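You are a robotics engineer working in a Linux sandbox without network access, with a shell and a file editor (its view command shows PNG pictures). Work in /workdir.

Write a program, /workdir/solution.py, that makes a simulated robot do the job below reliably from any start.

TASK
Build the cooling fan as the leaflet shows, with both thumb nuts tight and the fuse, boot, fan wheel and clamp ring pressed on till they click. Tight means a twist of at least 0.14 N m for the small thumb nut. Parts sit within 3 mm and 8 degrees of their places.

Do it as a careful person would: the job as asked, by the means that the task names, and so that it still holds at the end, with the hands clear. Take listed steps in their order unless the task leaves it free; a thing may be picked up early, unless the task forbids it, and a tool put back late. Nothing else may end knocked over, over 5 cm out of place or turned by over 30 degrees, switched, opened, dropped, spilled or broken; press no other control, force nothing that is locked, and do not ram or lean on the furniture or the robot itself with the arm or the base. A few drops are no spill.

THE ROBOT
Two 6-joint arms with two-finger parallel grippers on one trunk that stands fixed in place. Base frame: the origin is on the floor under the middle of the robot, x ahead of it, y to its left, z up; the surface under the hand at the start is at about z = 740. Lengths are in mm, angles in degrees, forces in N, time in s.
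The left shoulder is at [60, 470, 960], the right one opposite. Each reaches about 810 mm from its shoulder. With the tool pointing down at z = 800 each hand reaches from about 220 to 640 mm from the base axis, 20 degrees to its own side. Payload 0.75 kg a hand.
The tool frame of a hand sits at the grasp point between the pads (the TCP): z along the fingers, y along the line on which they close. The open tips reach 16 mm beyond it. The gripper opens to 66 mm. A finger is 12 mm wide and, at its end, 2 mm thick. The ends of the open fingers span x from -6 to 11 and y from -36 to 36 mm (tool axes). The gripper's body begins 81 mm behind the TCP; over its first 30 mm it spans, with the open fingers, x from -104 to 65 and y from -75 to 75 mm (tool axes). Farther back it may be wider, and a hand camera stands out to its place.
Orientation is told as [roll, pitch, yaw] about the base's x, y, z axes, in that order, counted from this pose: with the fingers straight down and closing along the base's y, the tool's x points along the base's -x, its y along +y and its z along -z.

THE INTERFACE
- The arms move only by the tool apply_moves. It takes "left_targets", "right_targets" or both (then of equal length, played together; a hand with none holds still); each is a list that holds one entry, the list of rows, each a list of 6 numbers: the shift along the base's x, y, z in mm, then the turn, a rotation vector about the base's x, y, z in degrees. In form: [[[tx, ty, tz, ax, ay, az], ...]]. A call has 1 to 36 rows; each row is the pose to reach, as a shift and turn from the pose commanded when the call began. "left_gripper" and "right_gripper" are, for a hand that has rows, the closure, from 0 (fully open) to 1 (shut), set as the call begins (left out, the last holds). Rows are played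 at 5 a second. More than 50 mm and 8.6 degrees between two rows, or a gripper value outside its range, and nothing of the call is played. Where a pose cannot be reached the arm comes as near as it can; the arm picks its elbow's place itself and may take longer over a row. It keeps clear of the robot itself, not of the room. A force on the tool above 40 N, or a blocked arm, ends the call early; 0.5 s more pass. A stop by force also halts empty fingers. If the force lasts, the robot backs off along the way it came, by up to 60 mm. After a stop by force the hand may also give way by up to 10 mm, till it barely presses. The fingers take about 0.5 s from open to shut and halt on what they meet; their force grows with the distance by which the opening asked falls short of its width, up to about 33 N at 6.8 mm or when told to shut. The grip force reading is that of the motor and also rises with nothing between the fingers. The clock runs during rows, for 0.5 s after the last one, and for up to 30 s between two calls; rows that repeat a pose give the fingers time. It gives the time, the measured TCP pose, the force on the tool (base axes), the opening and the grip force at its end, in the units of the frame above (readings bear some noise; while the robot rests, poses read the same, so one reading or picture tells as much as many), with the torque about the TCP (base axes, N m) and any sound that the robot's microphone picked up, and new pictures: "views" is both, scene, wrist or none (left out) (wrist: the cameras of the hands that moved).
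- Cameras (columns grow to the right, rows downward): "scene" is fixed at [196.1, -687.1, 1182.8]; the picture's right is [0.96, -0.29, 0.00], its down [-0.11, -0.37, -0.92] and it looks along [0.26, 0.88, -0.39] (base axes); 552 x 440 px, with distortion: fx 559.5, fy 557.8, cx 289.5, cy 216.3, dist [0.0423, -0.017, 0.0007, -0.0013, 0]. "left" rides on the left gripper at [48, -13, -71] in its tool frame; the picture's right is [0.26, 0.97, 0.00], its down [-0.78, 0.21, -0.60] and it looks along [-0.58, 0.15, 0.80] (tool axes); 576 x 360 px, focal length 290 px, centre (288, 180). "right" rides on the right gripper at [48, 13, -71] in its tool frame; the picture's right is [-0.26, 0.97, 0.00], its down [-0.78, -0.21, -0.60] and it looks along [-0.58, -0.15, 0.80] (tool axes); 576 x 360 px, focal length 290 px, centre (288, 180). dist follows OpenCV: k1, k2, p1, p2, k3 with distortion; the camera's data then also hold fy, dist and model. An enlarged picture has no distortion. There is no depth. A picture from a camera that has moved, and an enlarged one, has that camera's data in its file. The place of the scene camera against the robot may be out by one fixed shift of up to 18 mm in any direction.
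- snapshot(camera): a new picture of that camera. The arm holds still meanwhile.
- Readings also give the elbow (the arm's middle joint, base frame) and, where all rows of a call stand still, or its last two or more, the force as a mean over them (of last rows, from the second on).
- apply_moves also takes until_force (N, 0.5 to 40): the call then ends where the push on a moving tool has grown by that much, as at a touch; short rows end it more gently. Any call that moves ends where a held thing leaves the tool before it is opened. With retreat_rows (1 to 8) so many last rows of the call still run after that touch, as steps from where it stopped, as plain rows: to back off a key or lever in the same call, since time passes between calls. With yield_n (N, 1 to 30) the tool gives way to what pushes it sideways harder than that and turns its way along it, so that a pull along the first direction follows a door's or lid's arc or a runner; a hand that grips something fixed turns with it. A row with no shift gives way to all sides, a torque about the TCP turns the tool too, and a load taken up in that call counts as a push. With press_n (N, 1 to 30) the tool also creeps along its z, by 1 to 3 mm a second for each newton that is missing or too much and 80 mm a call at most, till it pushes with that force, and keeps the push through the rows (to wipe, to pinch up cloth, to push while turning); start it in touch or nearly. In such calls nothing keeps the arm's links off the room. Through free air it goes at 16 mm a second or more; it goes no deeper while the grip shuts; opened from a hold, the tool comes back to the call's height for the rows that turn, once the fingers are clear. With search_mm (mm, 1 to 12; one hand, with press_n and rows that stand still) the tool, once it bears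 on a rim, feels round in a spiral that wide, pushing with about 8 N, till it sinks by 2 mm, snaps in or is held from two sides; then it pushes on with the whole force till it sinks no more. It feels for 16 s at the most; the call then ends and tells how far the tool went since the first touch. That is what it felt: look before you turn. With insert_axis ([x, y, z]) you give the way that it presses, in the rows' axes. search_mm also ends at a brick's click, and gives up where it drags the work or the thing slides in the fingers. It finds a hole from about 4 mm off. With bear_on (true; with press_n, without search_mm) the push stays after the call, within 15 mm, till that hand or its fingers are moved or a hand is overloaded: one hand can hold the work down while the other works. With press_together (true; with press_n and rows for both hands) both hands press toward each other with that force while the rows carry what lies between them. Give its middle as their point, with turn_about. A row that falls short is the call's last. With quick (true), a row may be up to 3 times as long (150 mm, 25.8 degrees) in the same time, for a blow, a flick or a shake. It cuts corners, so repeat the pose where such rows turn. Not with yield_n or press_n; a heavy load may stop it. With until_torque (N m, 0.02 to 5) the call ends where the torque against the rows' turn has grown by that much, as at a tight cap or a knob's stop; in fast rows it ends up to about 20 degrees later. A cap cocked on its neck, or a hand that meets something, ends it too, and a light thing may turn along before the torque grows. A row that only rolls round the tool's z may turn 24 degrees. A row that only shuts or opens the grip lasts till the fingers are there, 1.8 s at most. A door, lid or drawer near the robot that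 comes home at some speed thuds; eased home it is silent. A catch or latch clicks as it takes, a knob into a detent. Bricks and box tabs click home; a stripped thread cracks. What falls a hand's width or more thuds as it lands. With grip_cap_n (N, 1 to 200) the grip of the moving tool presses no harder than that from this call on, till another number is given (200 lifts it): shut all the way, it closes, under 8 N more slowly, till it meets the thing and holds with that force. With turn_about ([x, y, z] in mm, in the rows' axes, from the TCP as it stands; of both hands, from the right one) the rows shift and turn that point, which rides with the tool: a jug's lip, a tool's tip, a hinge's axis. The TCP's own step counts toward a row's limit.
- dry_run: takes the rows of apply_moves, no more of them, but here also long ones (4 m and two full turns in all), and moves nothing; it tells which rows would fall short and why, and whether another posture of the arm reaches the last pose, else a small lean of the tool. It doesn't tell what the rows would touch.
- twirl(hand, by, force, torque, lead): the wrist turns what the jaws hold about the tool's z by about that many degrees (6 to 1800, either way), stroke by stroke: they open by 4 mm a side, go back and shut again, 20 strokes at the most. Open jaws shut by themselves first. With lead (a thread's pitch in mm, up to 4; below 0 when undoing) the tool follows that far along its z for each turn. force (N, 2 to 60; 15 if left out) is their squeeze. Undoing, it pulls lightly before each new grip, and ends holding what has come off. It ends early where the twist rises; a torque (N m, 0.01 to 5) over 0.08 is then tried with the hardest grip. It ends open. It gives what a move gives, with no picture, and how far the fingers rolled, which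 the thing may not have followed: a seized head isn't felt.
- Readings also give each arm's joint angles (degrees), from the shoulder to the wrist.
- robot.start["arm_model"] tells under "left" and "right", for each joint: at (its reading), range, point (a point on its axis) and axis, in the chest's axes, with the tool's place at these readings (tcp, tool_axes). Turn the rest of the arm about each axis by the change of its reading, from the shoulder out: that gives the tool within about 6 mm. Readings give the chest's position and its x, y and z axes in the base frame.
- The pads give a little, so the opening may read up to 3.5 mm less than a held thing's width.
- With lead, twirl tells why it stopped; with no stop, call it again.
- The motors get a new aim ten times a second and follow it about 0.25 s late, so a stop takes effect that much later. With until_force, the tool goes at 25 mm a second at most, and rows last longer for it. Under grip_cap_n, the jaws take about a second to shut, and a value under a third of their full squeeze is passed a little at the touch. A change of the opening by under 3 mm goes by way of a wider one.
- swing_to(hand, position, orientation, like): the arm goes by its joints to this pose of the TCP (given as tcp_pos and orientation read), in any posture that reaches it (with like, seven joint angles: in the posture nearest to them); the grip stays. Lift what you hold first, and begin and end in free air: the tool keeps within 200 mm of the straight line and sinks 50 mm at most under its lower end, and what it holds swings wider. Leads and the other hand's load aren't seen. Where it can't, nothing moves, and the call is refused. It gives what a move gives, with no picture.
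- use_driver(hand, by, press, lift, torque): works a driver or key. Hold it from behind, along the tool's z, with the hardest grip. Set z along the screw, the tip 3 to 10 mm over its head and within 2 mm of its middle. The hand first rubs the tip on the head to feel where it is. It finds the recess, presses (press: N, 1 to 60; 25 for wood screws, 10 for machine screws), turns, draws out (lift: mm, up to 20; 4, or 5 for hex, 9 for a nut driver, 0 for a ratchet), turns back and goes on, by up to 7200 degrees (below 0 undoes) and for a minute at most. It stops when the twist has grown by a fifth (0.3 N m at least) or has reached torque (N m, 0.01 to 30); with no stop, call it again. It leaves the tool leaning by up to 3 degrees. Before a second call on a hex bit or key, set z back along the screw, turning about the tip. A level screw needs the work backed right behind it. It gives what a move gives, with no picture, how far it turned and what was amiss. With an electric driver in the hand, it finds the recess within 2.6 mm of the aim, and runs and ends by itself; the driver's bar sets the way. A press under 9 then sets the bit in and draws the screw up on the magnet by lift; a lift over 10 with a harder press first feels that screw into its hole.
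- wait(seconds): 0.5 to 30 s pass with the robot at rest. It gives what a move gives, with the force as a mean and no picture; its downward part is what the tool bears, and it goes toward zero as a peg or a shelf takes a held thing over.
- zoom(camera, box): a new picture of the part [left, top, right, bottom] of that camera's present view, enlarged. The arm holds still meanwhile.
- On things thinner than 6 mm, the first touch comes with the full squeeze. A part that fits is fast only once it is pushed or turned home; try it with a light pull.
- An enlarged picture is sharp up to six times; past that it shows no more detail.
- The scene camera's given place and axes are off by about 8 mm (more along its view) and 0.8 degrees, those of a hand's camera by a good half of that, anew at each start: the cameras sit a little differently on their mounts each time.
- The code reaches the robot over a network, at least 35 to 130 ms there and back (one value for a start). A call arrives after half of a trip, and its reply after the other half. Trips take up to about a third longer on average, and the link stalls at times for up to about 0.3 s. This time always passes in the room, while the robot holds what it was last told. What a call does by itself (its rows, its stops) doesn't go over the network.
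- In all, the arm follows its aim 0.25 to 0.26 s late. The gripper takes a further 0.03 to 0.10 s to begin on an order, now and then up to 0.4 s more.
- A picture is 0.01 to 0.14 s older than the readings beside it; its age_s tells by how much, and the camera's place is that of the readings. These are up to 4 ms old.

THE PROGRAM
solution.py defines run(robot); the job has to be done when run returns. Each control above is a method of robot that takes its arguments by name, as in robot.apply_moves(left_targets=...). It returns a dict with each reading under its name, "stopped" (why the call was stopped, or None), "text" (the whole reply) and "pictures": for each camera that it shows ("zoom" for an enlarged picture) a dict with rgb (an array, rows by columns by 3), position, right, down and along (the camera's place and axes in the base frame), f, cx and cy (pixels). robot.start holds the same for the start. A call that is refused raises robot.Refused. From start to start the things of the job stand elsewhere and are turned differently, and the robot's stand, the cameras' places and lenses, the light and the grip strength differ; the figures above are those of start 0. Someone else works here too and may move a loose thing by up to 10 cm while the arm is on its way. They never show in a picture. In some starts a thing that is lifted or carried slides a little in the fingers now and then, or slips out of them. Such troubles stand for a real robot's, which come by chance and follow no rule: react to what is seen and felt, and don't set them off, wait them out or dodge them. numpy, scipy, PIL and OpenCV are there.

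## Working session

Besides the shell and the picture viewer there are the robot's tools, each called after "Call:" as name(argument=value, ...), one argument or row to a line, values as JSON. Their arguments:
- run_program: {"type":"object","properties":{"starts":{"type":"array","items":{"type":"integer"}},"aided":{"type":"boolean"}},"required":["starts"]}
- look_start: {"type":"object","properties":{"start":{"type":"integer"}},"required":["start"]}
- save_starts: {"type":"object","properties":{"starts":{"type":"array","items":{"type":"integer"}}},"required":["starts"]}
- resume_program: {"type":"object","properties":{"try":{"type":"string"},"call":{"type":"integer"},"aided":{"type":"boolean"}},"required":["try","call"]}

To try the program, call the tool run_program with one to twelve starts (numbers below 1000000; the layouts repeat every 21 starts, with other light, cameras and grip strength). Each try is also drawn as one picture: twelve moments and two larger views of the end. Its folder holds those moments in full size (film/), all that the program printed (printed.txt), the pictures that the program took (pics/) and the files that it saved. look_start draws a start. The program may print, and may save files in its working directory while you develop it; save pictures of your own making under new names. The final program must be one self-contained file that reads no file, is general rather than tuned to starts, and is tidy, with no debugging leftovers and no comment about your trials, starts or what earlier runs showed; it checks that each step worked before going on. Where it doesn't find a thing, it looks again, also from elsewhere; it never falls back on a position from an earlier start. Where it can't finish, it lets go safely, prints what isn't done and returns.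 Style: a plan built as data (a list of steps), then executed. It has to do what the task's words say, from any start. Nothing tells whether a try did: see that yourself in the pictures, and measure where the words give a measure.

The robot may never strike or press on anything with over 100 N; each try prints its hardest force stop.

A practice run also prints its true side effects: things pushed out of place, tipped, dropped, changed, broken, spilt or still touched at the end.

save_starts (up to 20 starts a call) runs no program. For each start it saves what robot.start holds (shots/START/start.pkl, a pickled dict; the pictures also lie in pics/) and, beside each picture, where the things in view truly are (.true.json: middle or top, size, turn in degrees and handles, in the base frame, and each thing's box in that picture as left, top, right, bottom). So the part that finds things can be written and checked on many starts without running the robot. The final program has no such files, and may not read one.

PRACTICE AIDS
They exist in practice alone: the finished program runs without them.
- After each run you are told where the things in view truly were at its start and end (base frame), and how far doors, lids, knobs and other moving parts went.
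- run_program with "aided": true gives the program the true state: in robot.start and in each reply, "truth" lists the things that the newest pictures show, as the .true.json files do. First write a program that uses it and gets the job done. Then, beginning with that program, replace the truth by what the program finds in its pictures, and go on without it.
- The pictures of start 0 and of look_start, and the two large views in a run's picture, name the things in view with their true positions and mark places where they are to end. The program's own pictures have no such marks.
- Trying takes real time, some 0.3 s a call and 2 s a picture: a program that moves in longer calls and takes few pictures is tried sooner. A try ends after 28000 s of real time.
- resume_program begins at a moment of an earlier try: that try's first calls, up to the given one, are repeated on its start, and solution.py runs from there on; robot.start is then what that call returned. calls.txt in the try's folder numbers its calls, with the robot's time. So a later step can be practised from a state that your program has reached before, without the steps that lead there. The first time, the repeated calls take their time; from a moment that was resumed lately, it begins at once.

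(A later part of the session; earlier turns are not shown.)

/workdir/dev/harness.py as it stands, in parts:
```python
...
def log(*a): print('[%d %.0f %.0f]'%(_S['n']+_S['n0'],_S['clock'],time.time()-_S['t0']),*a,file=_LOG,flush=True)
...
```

```bash
cd /workdir; cat > lg.sh <<'EOF'
#!/bin/sh
# lg.sh RUN_startS : main events
grep -E '^\[[0-9 ]+\] [A-Z]|TEXT' /workdir/runs/$1/log.txt | cut -c1-${2:-210}
EOF
chmod +x lg.sh; ./lg.sh 034_start4
```

```text
[0 0 0] STEP 0 find the fan's base
[33 44 30] STEP 1 put a grommet on the left stud
[138 87 129] FOUND fan wheel [  76. -297.   10.] T6; stator [-202.  191.    6.] T11; gold bracket [  49. -164.   11.] T2; thumb nut [-160. -130.   -4.] T2; thumb nut [-69. 217.   9.] T3; fuse [ -90. -295.   -4.
[139 119 139] PLAN grommet [-57. 130.   6.] T2 left (0, 0, 6.5) az -24 lean 11 -> [-12.  32.  18.] T0 az -30 lean 10 [-41.  51.  62.   2.  57. -10.] 0.0 0.2s
[158 138 152] PLAN grommet [-53. 127.  38.] T2 left (0, 0, 6.5) az -11 lean 10 -> [-12.  32.  18.] T0 az -44 lean 12 [-41.  49.  65.  -1.  53.   8.] 0.0 0.1s
[251 208 231] TROUBLE Trouble("the grommet doesn't go on") ['carry_out', 'action', 'fit_part', 'descend']
[254 213 235] PLAN grommet [-10.  34. 112.] T1 left (0, 0, 6.5) az -27 lean 36 -> [-100.  -60.    0.] T0 az -22 lean 37 [-61.  46.  85.  51.  27. -79.] 30 0.3s
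[270 233 258] PLAN grommet [-98. -61.   5.] T0 left (0, 0, 6.5) az -48 lean 14 -> [-12.  32.  18.] T0 az -30 lean 15 [-42.  48.  69.   4.  48. -12.] 0.0 0.3s
[288 250 271] PLAN grommet [-98. -62.  36.] T3 left (0, 0, 6.5) az -118 lean 13 -> [-12.  32.  18.] T0 az -11 lean 16 [-44.  48.  69.  12.  50. -47.] 0.0 0.3s
[326 282 301] STEP 2 put a grommet on the right stud
[327 284 303] PLAN grommet [-13. 237.   4.] T2 left (0, 0, 6.5) az 2 lean 21 -> [-12. -32.  18.] T0 az -30 lean 20 [-47.  54.  57.   7.  49. -18.] 0.0 0.4s
[344 301 318] PLAN grommet [-16. 237.  36.] T3 left (0, 0, 6.5) az -71 lean 17 -> [-12. -32.  18.] T0 az -80 lean 20 [-41.  58.  50. -15.  58.  43.] 0.0 0.2s
[387 340 358] STEP 3 put the silver bracket on the studs
[388 342 359] PLAN silver bracket [-153.  299.    2.] T14 left (0, 0, 6.7) az 166 lean 11 -> [-12.   0.  28.] T0 az -90 lean 20 [ -37.   52.   60.  -19.   57. -116.] 0.0 0.3s
[405 360 378] PLAN silver bracket [-152.  297.   35.] T12 left (0, 0, 6.7) az 109 lean 8 -> [-12.   0.  28.] T0 az -89 lean 19 [ -38.   53.   59.  -18.   57. -116.] 0.0 0.2s
[463 410 444] STEP 4 put the stator on the studs
[464 412 445] PLAN stator [-202.  191.    6.] T11 left (26, 0, 21.3) az 105 lean 31 -> [-12.   0.  40.] T0 az 0 lean 20 [-46.  55.  50.  16.  62. -49.] 0.0 0.3s
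[483 432 458] PLAN stator [-202.  189.   38.] T11 left (26, 0, 21.3) az 101 lean 32 -> [-12.   0.  40.] T0 az -6 lean 20 [-46.  53.  54.  15.  58. -49.] 0.0 0.1s
[525 475 507] STEP 5 set the rotor into the stator
[526 477 508] PLAN rotor [ -92. -118.   41.] T1 left (0, 0, 70) az -48 lean 20 -> [-12.   0.  30.] T0 az -45 lean 20 [-43.  43.  65.  -1.  53.   5.] 0.0 0.2s
[545 496 522] PLAN rotor [ -92. -118.   69.] T2 left (0, 0, 70) az -19 lean 19 -> [-12.   0.  30.] T0 az -43 lean 21 [-43.  42.  67.  -0.  50.   5.] 0.0 0.2s
[577 522 555] STEP 6 put the collar on the shaft
[578 524 557] PLAN collar [ 29. 141.   5.] T2 left (0, 0, 5.7) az -23 lean 15 -> [-12.   0.  56.] T0 az -45 lean 15 [-43.  49.  59.  -1.  57.   5.] 4.0 1.7s
[597 544 571] PLAN collar [ 27. 141.  41.] T4 left (0, 0, 5.7) az 9 lean 13 -> [-12.   0.  56.] T0 az -40 lean 17 [-43.  48.  62.   1.  53.   4.] 4.0 0.3s
[632 571 615] STEP 7 put the gold bracket on
[633 573 616] PLAN gold bracket [  49. -164.   11.] T2 right (0, 0, 16) az 78 lean 40 -> [-12.   0.  56.] T0 az 80 lean 40 [ 45.  60.  45.  27.  46. -52.] 0.0 0.5s
[652 591 635] PLAN gold bracket [  44. -169.   39.] T1 right (0, 0, 16) az 81 lean 38 -> [-12.   0.  56.] T0 az 80 lean 38 [ 45.  62.  40.  25.  50. -50.] 0.0 0.2s
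[699 632 713] STEP 8 start a thumb nut on the left stud
[700 635 714] PLAN thumb nut [-69. 217.   9.] T3 left (0, 0, 14.8) az -31 lean 12 -> [-12.  32.  79.] T0 az -45 lean 10 [-40.  46.  58.  -1.  66.   8.] 0.0 0.2s
[719 653 738] PLAN thumb nut [-70. 218.  42.] T1 left (0, 0, 14.8) az 109 lean 8 -> [-12.  32.  79.] T0 az -34 lean 9 [-41.  46.  57.   1.  68.   6.] 0.0 0.2s
[749 682 779] STEP 9 tighten the left thumb nut
[750 684 781] STROKES left 18 az 0..-127 lean 25
[822 868 1098] STEP 10 start a thumb nut on the right stud
[823 869 1099] PLAN thumb nut [-160. -130.   -4.] T2 left (0, 0, 14.8) az -25 lean 27 -> [-12. -32.  79.] T0 az -59 lean 25 [-43.  46.  61. -10.  50.  25.] 0.0 0.3s
[839 885 1112] PLAN thumb nut [-161. -127.   27.] T0 left (0, 0, 14.8) az -44 lean 24 -> [-12. -32.  79.] T0 az -46 lean 24 [-45.  46.  61.  -0.  48.   3.] 0.0 0.2s
[873 912 1142] STEP 11 tighten the right thumb nut
[874 914 1143] STROKES right 12 az 90..7 lean 35
[964 1121 1446] STEP 12 press the fuse on the left tab
[965 1122 1447] PLAN fuse [ -90. -295.   -4.] T4 right (0, 0, 11.5) az -3 lean 3 -> [-200.  -60.  -12.] T0 az 119 lean 0 [ 64.  52.  65.  -4.  63. -58.] 25 0.5s
[989 1153 1467] PLAN fuse [ -99. -154.  227.] T85 right (0, 0, 11.5) az 107 lean 83 -> [-200.  -60.  -12.] T0 az 167 lean 2 [62. 53. 63. -1. 65. 27.] 25 0.3s
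[1004 1170 1478] PLAN fuse [-198.  -57.   -3.] T0 left (0, 0, 11.5) az -59 lean 19 -> [26. 11. 64.] T0 az 0 lean 20 [-44.  54.  47.  15.  65. -46.] 0.0 0.2s
[1023 1192 1492] PLAN fuse [-198.  -58.   29.] T5 left (0, 0, 11.5) az -57 lean 18 -> [26. 11. 64.] T0 az 0 lean 23 [-46.  51.  55.  20.  58. -50.] 0.0 0.1s
[1045 1212 1523]    TEXT apply_moves ['heard: snap']
[1060 1224 1540] STEP 13 press the boot on the right tab
[1061 1226 1541] PLAN boot [-129.  -42.    7.] T2 left (0, 0, 11.5) az -46 lean 26 -> [ 26. -11.  64.] T0 az 0 lean 25 [-47.  57.  44.  20.  64. -51.] 0.0 0.2s
[1082 1253 1565] PLAN boot [ -98. -139.  231.] T85 left (0, 0, 11.5) az -88 lean 64 -> [ 26. -11.  64.] T0 az -92 lean 28 [-34.  58.  43. -27.  66.  68.] 0.0 0.2s
[1110 1281 1626]    TEXT apply_moves ['heard: snap']
[1131 1305 1683] STEP 14 press the fan wheel on the shaft
[1132 1306 1684] PLAN fan wheel [  76. -297.   10.] T6 right (0, 0, 28.5) az -42 lean 36 -> [-12.   0.  90.] T0 az 72 lean 40 [ 47.  53.  48.  20.  45. -39.] 0.0 0.2s
[1151 1326 1709] PLAN fan wheel [  77. -295.   44.] T8 right (0, 0, 28.5) az -46 lean 34 -> [-12.   0.  90.] T0 az 72 lean 40 [ 47.  53.  48.  22.  44. -41.] 0.0 0.1s
[1179 1358 1765]    TEXT apply_moves ['heard: snap']
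[1191 1370 1795] STEP 15 press the clamp ring on the wheel
[1192 1372 1797] PLAN clamp ring [-237. -306.   -8.] T4 right (0, 0, 6.2) az -76 lean 30 -> [-12.   0. 122.] T0 az 45 lean 35 [53. 54. 43. -8. 49.  8.] 0.0 1.3s
[1208 1392 1814] PLAN clamp ring [-239. -309.   24.] T4 right (0, 0, 6.2) az -63 lean 28 -> [-12.   0. 122.] T0 az 57 lean 32 [ 50.  56.  38.   2.  54. -14.] 0.0 0.2s
[1228 1414 1853]    TEXT apply_moves ['heard: snap']
[1243 1426 1887] BUILT
[1245 1434 1893] END sim 1599 pic 165 cpu 133
```

View /workdir/runs/034_start4/film.png

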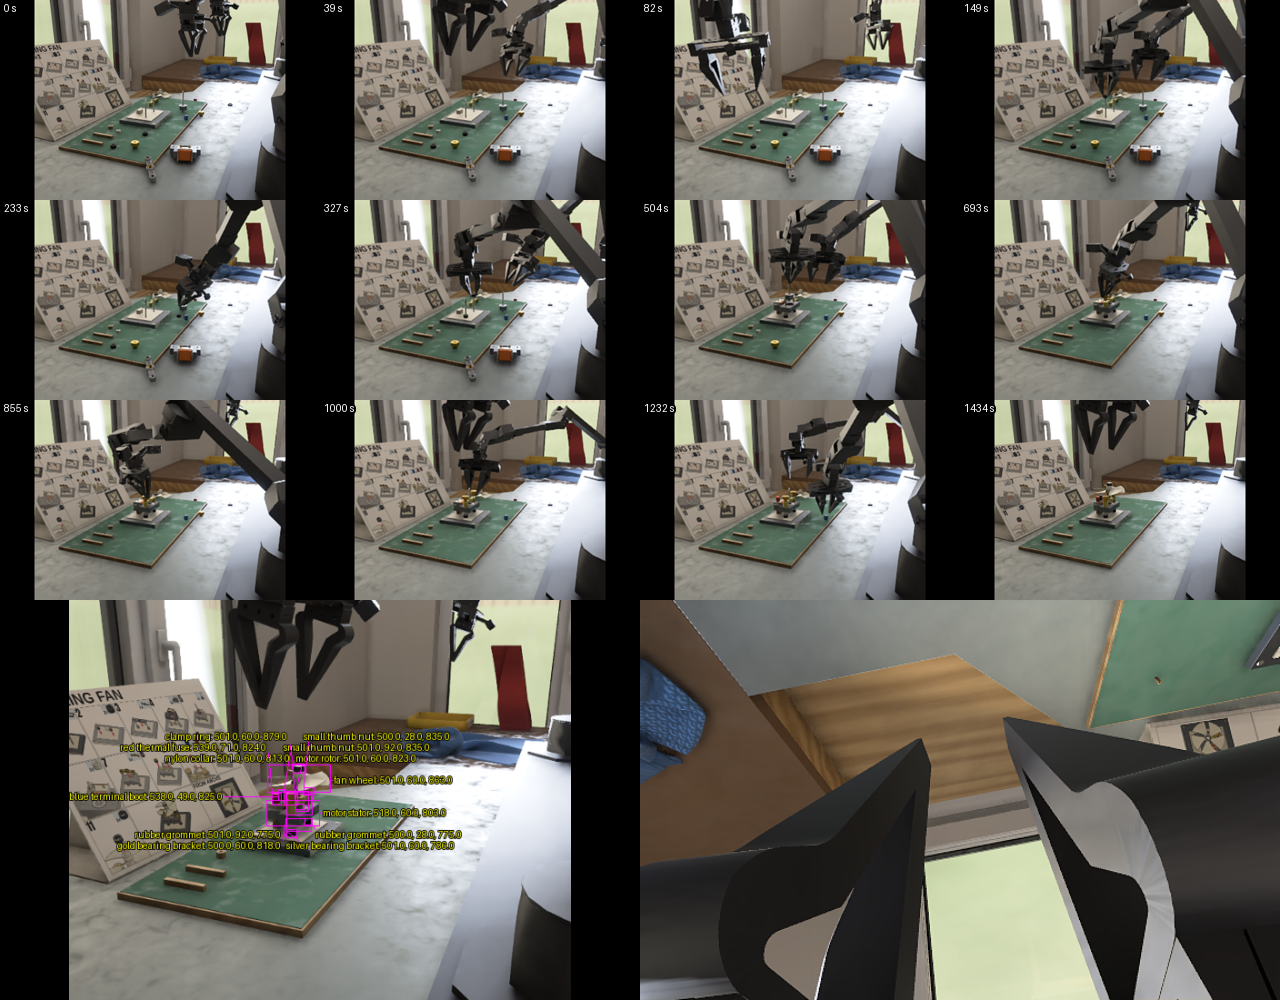

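```bash
cd /workdir; ./lg.sh 034_start7 230
```

```text
[0 0 0] STEP 0 find the fan's base
[33 44 31] STEP 1 put a grommet on the left stud
[138 89 146] FOUND fan wheel [  83. -263.   22.] T2; stator [-163.   69.   10.] T4; gold bracket [-127. -200.    9.] T1; thumb nut [ -85. -145.    9.] T4; thumb nut [ -56. -276.   10.] T2; fuse [-129. -278.    8.] T2; boot [  18. 
[139 121 156] PLAN grommet [-77. 132.   4.] T3 left (0, 0, 6.5) az -60 lean 26 -> [-12.  32.  18.] T0 az -45 lean 25 [-41.  56.  55.  -3.  43.   7.] 0.0 0.6s
[158 140 167] PLAN grommet [-75. 133.  36.] T0 left (0, 0, 6.5) az -115 lean 23 -> [-12.  32.  18.] T0 az -45 lean 24 [-41.  57.  53.  -3.  45.   8.] 0.0 0.2s
[165 147 174] BASE MOVED [1.9 0.3 0. ] tilt 0 [0. 0.] yaw 0.4
[201 174 203] STEP 2 put a grommet on the right stud
[202 176 206] PLAN grommet [-120.  183.    3.] T2 left (0, 0, 6.5) az -155 lean 33 -> [-10. -32.  18.] T0 az -44 lean 35 [-46.  60.  50.   1.  34.   0.] 0.0 1.5s
[221 196 227] PLAN grommet [-122.  187.   36.] T1 left (0, 0, 6.5) az -94 lean 35 -> [-10. -32.  18.] T0 az -42 lean 37 [-46.  60.  53.   4.  29.  -3.] 0.0 0.2s
[262 237 280] STEP 3 put the silver bracket on the studs
[263 239 281] PLAN silver bracket [ 44. 304.   2.] T12 left (0, 0, 6.7) az -65 lean 46 -> [-10.   0.  28.] T0 az -79 lean 35 [ -36.   60.   50.  -31.   46. -118.] 0.0 0.5s
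[279 256 293] PLAN silver bracket [ 45. 302.  31.] T11 left (0, 0, 6.7) az -69 lean 45 -> [-10.   0.  28.] T0 az -78 lean 35 [ -36.   59.   51.  -32.   46. -118.] 0.0 0.3s
[286 266 303] BASE MOVED [0.4 0.3 0. ] tilt 0 [0. 0.] yaw -0.3
[327 298 346] STEP 4 put the stator on the studs
[328 300 347] PLAN stator [-163.   69.   10.] T4 left (26, 0, 21.3) az -2 lean 4 -> [-220.  186.   -8.] T11 az 90 lean 11 [-47.  29. 106.  10.  52.  38.] 52 0.2s
[348 323 366] PLAN stator [-165.   71.   37.] T5 left (26, 0, 21.3) az 16 lean 4 -> [-220.  186.   -8.] T11 az 87 lean 11 [-48.  30. 106.  11.  53.  36.] 52 0.2s
[362 340 383] PLAN stator [-220.  199.    6.] T11 left (26, 0, 21.3) az 89 lean 55 -> [-12.   0.  40.] T0 az 0 lean 45 [-52.  63.  42.  44.  51. -71.] 16.0 0.1s
[381 360 403] PLAN stator [-220.  191.   35.] T1 left (26, 0, 21.3) az 89 lean 55 -> [-12.   0.  40.] T0 az -1 lean 54 [-53.  62.  50.  62.  45. -87.] 20.0 0.1s
[388 371 418] TROUBLE Trouble('the stator has slid in the fingers') ['carry_out', 'action', 'fit_part', 'arrive']
[390 377 422] PLAN stator [ 12.   2. 106.] T3 left (26, 0, 21.3) az 0 lean 53 -> [-12.   0.  40.] T0 az -1 lean 56 [-54.  60.  54.  66.  45. -92.] 20.0 0.1s
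[476 484 579] PLAN stator [ -4. -14. 101.] T2 left (26, 0, 21.3) az -3 lean 46 -> [-12.   0.  40.] T0 az 0 lean 45 [-52.  63.  42.  45.  51. -72.] 16.0 0.3s
[480 488 582] LOST stator [ -4. -14. 101.]
[480 488 582] TROUBLE Trouble("the stator isn't where it was") ['carry_out', 'action', 'fit_part', 'pick', 'grasp', 'look', 'keep_in_sight']
[522 511 614] FOUND stator [ -4. -48.  41.] T19 MISSING []
[523 523 618] PLAN stator [ -4. -48.  41.] T19 left (26, 0, 21.3) az -16 lean 48 -> [-12.   0.  40.] T0 az 0 lean 50 [-53.  62.  48.  54.  48. -81.] 20.0 0.1s
[540 541 635] PLAN stator [ -7. -44.  46.] T19 left (26, 0, 21.3) az -16 lean 47 -> [-12.   0.  40.] T0 az 0 lean 50 [-53.  63.  45.  53.  50. -80.] 20.0 0.0s
[541 543 638]    TEXT apply_moves ['stops so far: 1, the hardest at 40 N', 'stopped in row 5 (left hand): the force on the tool passed its limit at 40 N (the readings are from after the stop); the commanded pose is now the measure
[541 543 638] TROUBLE Stopped('the left arm was stopped: stopped in row 5 (left hand): the force on the tool passed its limit at 40 N (the readings are from after the stop); the commanded pose is now the measured one') ['carry_out
[542 545 640]    TEXT wait ['stops so far: 1, the hardest at 40 N']
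[543 546 643]    TEXT apply_moves ['stops so far: 1, the hardest at 40 N']
[544 547 645]    TEXT apply_moves ['stops so far: 1, the hardest at 40 N']
[545 549 648]    TEXT apply_moves ['stops so far: 1, the hardest at 40 N']
[546 550 650]    TEXT apply_moves ['stops so far: 1, the hardest at 40 N']
[547 552 652]    TEXT apply_moves ['stops so far: 1, the hardest at 40 N']
[548 553 656]    TEXT apply_moves ['stops so far: 1, the hardest at 40 N', 'stopped in row 4 (left hand): the held thing left the tool; the commanded pose is now the measured one']
[549 554 659]    TEXT apply_moves ['stops so far: 1, the hardest at 40 N', 'stopped in row 4 (left hand): the held thing left the tool; the commanded pose is now the measured one']
[550 556 660]    TEXT apply_moves ['stops so far: 1, the hardest at 40 N']
[551 557 660]    TEXT swing_to ['stops so far: 1, the hardest at 40 N']
[552 558 661]    TEXT wait ['stops so far: 1, the hardest at 40 N']
[552 558 661] PLAN stator [-14. -27. 107.] T26 left (26, 0, 21.3) az -9 lean 40 -> [-12.   0.  40.] T0 az 0 lean 50 [-53.  62.  46.  53.  49. -80.] 20.0 0.1s
[553 560 662]    TEXT apply_moves ['stops so far: 1, the hardest at 40 N']
[554 564 664]    TEXT apply_moves ['stops so far: 1, the hardest at 40 N']
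[555 565 665]    TEXT wait ['stops so far: 1, the hardest at 40 N']
[559 565 669] TROUBLE Trouble('the stator has slid in the fingers') ['carry_out', 'action', 'fit_part', 'arrive']
[560 569 671]    TEXT wait ['stops so far: 1, the hardest at 40 N']
[560 569 671] LOST stator [  4.   0. 111.]
[561 570 672]    TEXT wait ['stops so far: 1, the hardest at 40 N']
[562 574 674]    TEXT apply_moves ['stops so far: 1, the hardest at 40 N']
[563 577 676]    TEXT apply_moves ['stops so far: 1, the hardest at 40 N']
[564 578 676]    TEXT wait ['stops so far: 1, the hardest at 40 N']
[565 579 676]    TEXT wait ['stops so far: 1, the hardest at 40 N']
[576 582 681]    TEXT apply_moves ['stops so far: 1, the hardest at 40 N']
[577 583 682]    TEXT wait ['stops so far: 1, the hardest at 40 N']
[578 584 682]    TEXT wait ['stops so far: 1, the hardest at 40 N']
[589 588 688]    TEXT apply_moves ['stops so far: 1, the hardest at 40 N']
[590 590 688]    TEXT wait ['stops so far: 1, the hardest at 40 N']
[591 591 689]    TEXT wait ['stops so far: 1, the hardest at 40 N']
[601 591 702] FOUND stator [  2. -53.  41.] T15 MISSING []
[602 602 706]    TEXT wait ['stops so far: 1, the hardest at 40 N']
[602 602 706] PLAN stator [  2. -53.  41.] T15 left (26, 0, 21.3) az -31 lean 41 -> [-12.   0.  40.] T0 az 0 lean 50 [-53.  62.  48.  55.  48. -81.] 20.0 0.1s
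[603 606 709]    TEXT apply_moves ['stops so far: 1, the hardest at 40 N']
[604 608 710]    TEXT apply_moves ['stops so far: 1, the hardest at 40 N']
[605 609 710]    TEXT wait ['stops so far: 1, the hardest at 40 N']
[608 611 712]    TEXT apply_moves ['stops so far: 1, the hardest at 40 N']
[609 612 713]    TEXT wait ['stops so far: 1, the hardest at 40 N']
[611 614 714]    TEXT apply_moves ['stops so far: 1, the hardest at 40 N']
[612 615 715]    TEXT apply_moves ['stops so far: 1, the hardest at 40 N']
[613 615 717]    TEXT apply_moves ['stops so far: 1, the hardest at 40 N']
[614 616 718]    TEXT apply_moves ['stops so far: 1, the hardest at 40 N']
[615 618 721]    TEXT apply_moves ['stops so far: 1, the hardest at 40 N']
[616 619 723]    TEXT apply_moves ['stops so far: 1, the hardest at 40 N']
[617 620 726]    TEXT apply_moves ['stops so far: 1, the hardest at 40 N']
[618 621 727]    TEXT wait ['stops so far: 1, the hardest at 40 N']
[621 623 730]    TEXT wait ['stops so far: 1, the hardest at 40 N']
[621 623 730] PLAN stator [ -4. -47.  44.] T16 left (26, 0, 21.3) az -30 lean 38 -> [-12.   0.  40.] T0 az 0 lean 48 [-53.  62.  46.  50.  49. -77.] 20.0 0.1s
[622 625 733]    TEXT apply_moves ['stops so far: 2, the hardest at 40 N', 'stopped in row 7 (left hand): the force on the tool passed its limit at 40 N (the readings are from after the stop); the commanded pose is now the measure
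[622 625 733] TROUBLE Stopped('the left arm was stopped: stopped in row 7 (left hand): the force on the tool passed its limit at 40 N (the readings are from after the stop); the commanded pose is now the measured one') ['carry_out
[623 627 734]    TEXT wait ['stops so far: 2, the hardest at 40 N']
[624 628 735]    TEXT apply_moves ['stops so far: 2, the hardest at 40 N']
[625 629 737]    TEXT apply_moves ['stops so far: 2, the hardest at 40 N']
[626 631 738]    TEXT apply_moves ['stops so far: 2, the hardest at 40 N']
[627 632 742]    TEXT apply_moves ['stops so far: 2, the hardest at 40 N', 'stopped in row 4 (left hand): the held thing left the tool; the commanded pose is now the measured one']
[628 634 743]    TEXT apply_moves ['stops so far: 2, the hardest at 40 N']
[629 635 744]    TEXT apply_moves ['stops so far: 2, the hardest at 40 N']
[630 637 745]    TEXT apply_moves ['stops so far: 2, the hardest at 40 N']
[631 638 746]    TEXT apply_moves ['stops so far: 2, the hardest at 40 N']
[632 639 747]    TEXT swing_to ['stops so far: 2, the hardest at 40 N']
[633 640 750]    TEXT wait ['stops so far: 2, the hardest at 40 N']
[633 640 750] PLAN stator [-75.  42.  14.] T47 left (26, 0, 21.3) az 30 lean 13 -> [-12.   0.  40.] T0 az 0 lean 48 [-53.  62.  46.  50.  49. -77.] 20.0 0.1s
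[634 644 756]    TEXT apply_moves ['stops so far: 2, the hardest at 40 N']
[635 647 758]    TEXT apply_moves ['stops so far: 2, the hardest at 40 N']
[636 648 758]    TEXT wait ['stops so far: 2, the hardest at 40 N']
[640 648 762] TROUBLE Trouble('the stator has slid in the fingers') ['carry_out', 'action', 'fit_part', 'arrive']
[641 652 764]    TEXT wait ['stops so far: 2, the hardest at 40 N']
[641 652 764] LOST stator [ 2.  7. 99.]
[642 653 765]    TEXT wait ['stops so far: 2, the hardest at 40 N']
[643 657 767]    TEXT apply_moves ['stops so far: 2, the hardest at 40 N']
[644 659 769]    TEXT apply_moves ['stops so far: 2, the hardest at 40 N']
[645 660 769]    TEXT wait ['stops so far: 2, the hardest at 40 N']
[646 661 770]    TEXT wait ['stops so far: 2, the hardest at 40 N']
[657 666 776]    TEXT apply_moves ['stops so far: 2, the hardest at 40 N']
[658 669 778]    TEXT apply_moves ['stops so far: 2, the hardest at 40 N']
[659 670 779]    TEXT wait ['stops so far: 2, the hardest at 40 N']
[660 671 779]    TEXT wait ['stops so far: 2, the hardest at 40 N']
[671 674 784]    TEXT apply_moves ['stops so far: 2, the hardest at 40 N']
[672 675 785]    TEXT wait ['stops so far: 2, the hardest at 40 N']
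[673 676 785]    TEXT wait ['stops so far: 2, the hardest at 40 N']
[683 676 799] FOUND stator [ -5. -50.  41.] T19 MISSING []
[684 688 803]    TEXT wait ['stops so far: 2, the hardest at 40 N']
[684 688 803] PLAN stator [ -5. -50.  41.] T19 left (26, 0, 21.3) az -20 lean 49 -> [-12.   0.  40.] T0 az 0 lean 50 [-53.  62.  47.  54.  48. -80.] 20.0 0.2s
[685 691 804]    TEXT apply_moves ['stops so far: 2, the hardest at 40 N']
[686 692 804]    TEXT wait ['stops so far: 2, the hardest at 40 N']
[689 694 806]    TEXT apply_moves ['stops so far: 2, the hardest at 40 N']
[690 695 807]    TEXT wait ['stops so far: 2, the hardest at 40 N']
[692 696 808]    TEXT apply_moves ['stops so far: 2, the hardest at 40 N']
[693 697 809]    TEXT apply_moves ['stops so far: 2, the hardest at 40 N']
[694 699 811]    TEXT apply_moves ['stops so far: 2, the hardest at 40 N']
[695 700 813]    TEXT apply_moves ['stops so far: 2, the hardest at 40 N']
[696 702 815]    TEXT apply_moves ['stops so far: 2, the hardest at 40 N']
[697 703 816]    TEXT wait ['stops so far: 2, the hardest at 40 N']
[700 704 818]    TEXT wait ['stops so far: 2, the hardest at 40 N']
[700 704 818] PLAN stator [ -7. -43.  49.] T19 left (26, 0, 21.3) az -18 lean 48 -> [-12.   0.  40.] T0 az 1 lean 51 [-53.  63.  45.  55.  50. -80.] 20.0 0.1s
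[701 706 820]    TEXT apply_moves ['stops so far: 3, the hardest at 40 N', 'stopped in row 5 (left hand): the force on the tool passed its limit at 40 N (the readings are from after the stop); the commanded pose is now the measure
[701 706 820] TROUBLE Stopped('the left arm was stopped: stopped in row 5 (left hand): the force on the tool passed its limit at 40 N (the readings are from after the stop); the commanded pose is now the measured one') ['carry_out
[702 708 823]    TEXT wait ['stops so far: 3, the hardest at 40 N']
[703 710 825]    TEXT apply_moves ['stops so far: 3, the hardest at 40 N']
[704 711 827]    TEXT apply_moves ['stops so far: 3, the hardest at 40 N']
[705 712 829]    TEXT apply_moves ['stops so far: 3, the hardest at 40 N']
[706 714 831]    TEXT apply_moves ['stops so far: 3, the hardest at 40 N']
[707 715 832]    TEXT apply_moves ['stops so far: 3, the hardest at 40 N']
[708 716 834]    TEXT apply_moves ['stops so far: 4, the hardest at 40 N', 'stopped in row 4 (left hand): the force on the tool passed its limit at 40 N (the readings are from after the stop); the commanded pose is now the measure
[709 718 837]    TEXT apply_moves ['stops so far: 4, the hardest at 40 N']
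[710 719 840]    TEXT apply_moves ['stops so far: 4, the hardest at 40 N', 'stopped in row 4 (left hand): the held thing left the tool; the commanded pose is now the measured one']
[711 720 840]    TEXT swing_to ['stops so far: 4, the hardest at 40 N']
[712 721 841]    TEXT wait ['stops so far: 4, the hardest at 40 N']
[712 721 841] PLAN stator [-24. -29.  89.] T26 left (26, 0, 21.3) az -12 lean 40 -> [-12.   0.  40.] T0 az 1 lean 51 [-53.  63.  45.  55.  50. -80.] 20.0 0.1s
[713 724 842]    TEXT apply_moves ['stops so far: 4, the hardest at 40 N']
[714 728 844]    TEXT apply_moves ['stops so far: 4, the hardest at 40 N']
[715 729 844]    TEXT wait ['stops so far: 4, the hardest at 40 N']
[719 729 846] BASE MOVED [-2.9 -0.7  0. ] tilt 0 [0. 0.] yaw -2.7
[719 729 848] TROUBLE Trouble('the stator has slid in the fingers') ['carry_out', 'action', 'fit_part', 'arrive']
[720 733 850]    TEXT wait ['stops so far: 4, the hardest at 40 N']
[720 733 850] LOST stator [  5.   2. 114.]
[721 734 850]    TEXT wait ['stops so far: 4, the hardest at 40 N']
[722 738 853]    TEXT apply_moves ['stops so far: 4, the hardest at 40 N']
[723 741 854]    TEXT apply_moves ['stops so far: 4, the hardest at 40 N']
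[724 742 854]    TEXT wait ['stops so far: 4, the hardest at 40 N']
[725 743 855]    TEXT wait ['stops so far: 4, the hardest at 40 N']
[736 746 859]    TEXT apply_moves ['stops so far: 4, the hardest at 40 N']
[737 747 860]    TEXT wait ['stops so far: 4, the hardest at 40 N']
[738 748 860]    TEXT wait ['stops so far: 4, the hardest at 40 N']
[749 753 868]    TEXT apply_moves ['stops so far: 4, the hardest at 40 N']
[750 756 869]    TEXT apply_moves ['stops so far: 4, the hardest at 40 N']
[751 757 869]    TEXT wait ['stops so far: 4, the hardest at 40 N']
[752 758 870]    TEXT wait ['stops so far: 4, the hardest at 40 N']
[762 758 883] FOUND stator [ -3. -54.  40.] T15 MISSING []
[763 770 886]    TEXT wait ['stops so far: 4, the hardest at 40 N']
[763 770 886] PLAN stator [ -3. -54.  40.] T15 left (26, 0, 21.3) az -53 lean 38 -> [-15.  -0.  40.] T0 az -2 lean 50 [-53.  60.  51.  54.  45. -80.] 20.0 0.2s
[764 772 888]    TEXT apply_moves ['stops so far: 4, the hardest at 40 N']
[765 773 888]    TEXT wait ['stops so far: 4, the hardest at 40 N']
[768 775 890]    TEXT apply_moves ['stops so far: 4, the hardest at 40 N']
[769 776 891]    TEXT wait ['stops so far: 4, the hardest at 40 N']
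[771 778 893]    TEXT apply_moves ['stops so far: 4, the hardest at 40 N']
[772 779 894]    TEXT apply_moves ['stops so far: 4, the hardest at 40 N']
[773 780 895]    TEXT apply_moves ['stops so far: 4, the hardest at 40 N']
[774 781 896]    TEXT apply_moves ['stops so far: 4, the hardest at 40 N']
[775 782 898]    TEXT apply_moves ['stops so far: 4, the hardest at 40 N']
[776 783 900]    TEXT apply_moves ['stops so far: 4, the hardest at 40 N']
[777 784 902]    TEXT apply_moves ['stops so far: 4, the hardest at 40 N']
[778 786 904]    TEXT apply_moves ['stops so far: 4, the hardest at 40 N']
[779 788 906]    TEXT apply_moves ['stops so far: 4, the hardest at 40 N']
[780 788 906]    TEXT wait ['stops so far: 4, the hardest at 40 N']
[782 788 907] TROUBLE Trouble('the fingers missed the stator') ['carry_out', 'action', 'fit_part', 'pick', 'grasp']
[783 790 908]    TEXT wait ['stops so far: 4, the hardest at 40 N']
[784 792 908]    TEXT wait ['stops so far: 4, the hardest at 40 N']
[784 792 909] PLAN stator [ -4. -54.  40.] T15 left (26, 0, 21.3) az -54 lean 37 -> [-15.  -0.  40.] T0 az -2 lean 50 [-53.  60.  51.  55.  45. -80.] 20.0 0.1s
[785 793 909]    TEXT apply_moves ['stops so far: 4, the hardest at 40 N']
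[786 794 910]    TEXT wait ['stops so far: 4, the hardest at 40 N']
[788 795 911]    TEXT apply_moves ['stops so far: 4, the hardest at 40 N']
[789 796 911]    TEXT wait ['stops so far: 4, the hardest at 40 N']
[791 799 913]    TEXT apply_moves ['stops so far: 4, the hardest at 40 N']
[792 800 914]    TEXT apply_moves ['stops so far: 4, the hardest at 40 N']
[793 800 915]    TEXT apply_moves ['stops so far: 4, the hardest at 40 N']
[794 801 916]    TEXT apply_moves ['stops so far: 4, the hardest at 40 N']
[795 802 917]    TEXT apply_moves ['stops so far: 4, the hardest at 40 N']
[796 804 920]    TEXT apply_moves ['stops so far: 4, the hardest at 40 N']
[797 805 922]    TEXT apply_moves ['stops so far: 4, the hardest at 40 N']
[798 807 925]    TEXT apply_moves ['stops so far: 4, the hardest at 40 N']
[799 808 925]    TEXT wait ['stops so far: 4, the hardest at 40 N']
[802 809 927]    TEXT wait ['stops so far: 4, the hardest at 40 N']
[802 809 927] PLAN stator [ -8. -47.  46.] T16 left (26, 0, 21.3) az -52 lean 35 -> [-15.  -0.  40.] T0 az -2 lean 48 [-52.  60.  49.  52.  47. -78.] 16.0 0.1s
[803 812 931]    TEXT apply_moves ['stops so far: 5, the hardest at 40 N', 'stopped in row 8 (left hand): the force on the tool passed its limit at 40 N (the readings are from after the stop); the commanded pose is now the measure
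[803 812 931] TROUBLE Stopped('the left arm was stopped: stopped in row 8 (left hand): the force on the tool passed its limit at 40 N (the readings are from after the stop); the commanded pose is now the measured one') ['carry_out
[804 814 933]    TEXT wait ['stops so far: 5, the hardest at 40 N']
[805 815 934]    TEXT apply_moves ['stops so far: 5, the hardest at 40 N']
[806 817 935]    TEXT apply_moves ['stops so far: 5, the hardest at 40 N']
[807 818 936]    TEXT apply_moves ['stops so far: 5, the hardest at 40 N']
[808 820 937]    TEXT apply_moves ['stops so far: 5, the hardest at 40 N', 'stopped in row 4 (left hand): the held thing left the tool; the commanded pose is now the measured one']
[809 821 939]    TEXT apply_moves ['stops so far: 5, the hardest at 40 N']
[810 822 939]    TEXT apply_moves ['stops so far: 5, the hardest at 40 N']
[811 824 941]    TEXT apply_moves ['stops so far: 5, the hardest at 40 N']
[812 825 941]    TEXT apply_moves ['stops so far: 5, the hardest at 40 N']
[813 826 942]    TEXT swing_to ['stops so far: 5, the hardest at 40 N']
[814 827 942]    TEXT wait ['stops so far: 5, the hardest at 40 N']
[814 827 942] PLAN stator [-96.  43.  29.] T48 left (26, 0, 21.3) az -145 lean 3 -> [-15.  -0.  40.] T0 az -2 lean 48 [-52.  61.  48.  51.  47. -77.] 16.0 0.1s
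[815 835 946]    TEXT apply_moves ['stops so far: 5, the hardest at 40 N']
[816 836 946]    TEXT apply_moves ['stops so far: 5, the hardest at 40 N']
[817 840 947]    TEXT apply_moves ['stops so far: 5, the hardest at 40 N']
[818 841 948]    TEXT wait ['stops so far: 5, the hardest at 40 N']
[822 841 952] TROUBLE Trouble('the stator has slid in the fingers') ['carry_out', 'action', 'fit_part', 'arrive']
[823 845 953]    TEXT wait ['stops so far: 5, the hardest at 40 N']
[823 845 953] LOST stator [  2.  -1. 115.]
[824 846 954]    TEXT wait ['stops so far: 5, the hardest at 40 N']
[825 850 956]    TEXT apply_moves ['stops so far: 5, the hardest at 40 N']
[826 853 957]    TEXT apply_moves ['stops so far: 5, the hardest at 40 N']
[827 854 957]    TEXT wait ['stops so far: 5, the hardest at 40 N']
[828 855 958]    TEXT wait ['stops so far: 5, the hardest at 40 N']
[839 858 962]    TEXT apply_moves ['stops so far: 5, the hardest at 40 N']
[840 859 963]    TEXT wait ['stops so far: 5, the hardest at 40 N']
[841 860 963]    TEXT wait ['stops so far: 5, the hardest at 40 N']
[852 864 969]    TEXT apply_moves ['stops so far: 5, the hardest at 40 N']
[853 868 970]    TEXT apply_moves ['stops so far: 5, the hardest at 40 N']
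[854 869 970]    TEXT wait ['stops so far: 5, the hardest at 40 N']
[855 870 971]    TEXT wait ['stops so far: 5, the hardest at 40 N']
[865 870 986] FOUND stator [-13. -54.  39.] T15 MISSING []
[866 883 991]    TEXT wait ['stops so far: 5, the hardest at 40 N']
[866 883 991] PLAN stator [-13. -54.  39.] T15 left (26, 0, 21.3) az -53 lean 38 -> [-15.  -0.  40.] T0 az -2 lean 50 [-52.  58.  55.  56.  43. -82.] 20.0 0.2s
[867 886 992]    TEXT apply_moves ['stops so far: 5, the hardest at 40 N']
[868 887 992]    TEXT wait ['stops so far: 5, the hardest at 40 N']
[871 888 995]    TEXT apply_moves ['stops so far: 5, the hardest at 40 N']
[872 890 995]    TEXT wait ['stops so far: 5, the hardest at 40 N']
[874 892 997]    TEXT apply_moves ['stops so far: 5, the hardest at 40 N']
[875 892 998]    TEXT apply_moves ['stops so far: 5, the hardest at 40 N']
[876 893 999]    TEXT apply_moves ['stops so far: 5, the hardest at 40 N']
[877 894 1000]    TEXT apply_moves ['stops so far: 5, the hardest at 40 N']
[878 895 1001]    TEXT apply_moves ['stops so far: 5, the hardest at 40 N']
[879 896 1004]    TEXT apply_moves ['stops so far: 5, the hardest at 40 N']
[880 898 1006]    TEXT apply_moves ['stops so far: 5, the hardest at 40 N']
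[881 899 1009]    TEXT apply_moves ['stops so far: 5, the hardest at 40 N']
[882 900 1011]    TEXT wait ['stops so far: 5, the hardest at 40 N']
[885 902 1013]    TEXT wait ['stops so far: 5, the hardest at 40 N']
[885 902 1013] PLAN stator [-14. -47.  43.] T16 left (26, 0, 21.3) az -55 lean 35 -> [-15.  -0.  40.] T0 az -2 lean 49 [-53.  60.  51.  54.  46. -81.] 20.0 0.1s
[886 904 1016]    TEXT apply_moves ['stops so far: 6, the hardest at 40 N', 'stopped in row 9 (left hand): the force on the tool passed its limit at 40 N (the readings are from after the stop); the commanded pose is now the measur
[886 904 1016] TROUBLE Stopped('the left arm was stopped: stopped in row 9 (left hand): the force on the tool passed its limit at 40 N (the readings are from after the stop); the commanded pose is now the measured one') ['carry_ou
[887 906 1019]    TEXT wait ['stops so far: 6, the hardest at 40 N']
[888 907 1020]    TEXT apply_moves ['stops so far: 6, the hardest at 40 N']
[889 909 1022]    TEXT apply_moves ['stops so far: 6, the hardest at 40 N']
[890 910 1024]    TEXT apply_moves ['stops so far: 6, the hardest at 40 N']
[891 912 1027]    TEXT apply_moves ['stops so far: 6, the hardest at 40 N']
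[892 913 1030]    TEXT apply_moves ['stops so far: 6, the hardest at 40 N']
[893 915 1034]    TEXT apply_moves ['stops so far: 6, the hardest at 40 N']
[894 916 1038]    TEXT apply_moves ['stops so far: 6, the hardest at 40 N']
[895 918 1041]    TEXT apply_moves ['stops so far: 6, the hardest at 40 N']
[896 918 1043]    TEXT swing_to ['stops so far: 6, the hardest at 40 N']
[896 918 1043] GIVING UP the left arm was stopped: stopped in row 9 (left hand): the force on the tool passed its limit at 40 N (the readings are from after the stop); the commanded pose is now the measured one
[897 923 1048]    TEXT apply_moves ['stops so far: 6, the hardest at 40 N']
[898 924 1049]    TEXT wait ['stops so far: 6, the hardest at 40 N']
[901 927 1054]    TEXT apply_moves ['stops so far: 6, the hardest at 40 N']
[902 928 1054]    TEXT apply_moves ['stops so far: 6, the hardest at 40 N']
[903 928 1055]    TEXT apply_moves ['stops so far: 6, the hardest at 40 N']
[904 929 1056]    TEXT apply_moves ['stops so far: 6, the hardest at 40 N']
[905 930 1057]    TEXT apply_moves ['stops so far: 6, the hardest at 40 N']
[906 931 1057]    TEXT apply_moves ['stops so far: 6, the hardest at 40 N']
[907 932 1059]    TEXT apply_moves ['stops so far: 6, the hardest at 40 N']
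[908 934 1060]    TEXT apply_moves ['stops so far: 6, the hardest at 40 N']
[909 935 1060]    TEXT wait ['stops so far: 6, the hardest at 40 N']
[911 935 1062] LOST stator [-231.  136.   28.]
[911 935 1062] TROUBLE Trouble("the stator isn't where it was") ['withdraw', 'put_away', 'put_down', 'keep_in_sight']
[911 935 1062] END sim 721 pic 152 cpu 194
```

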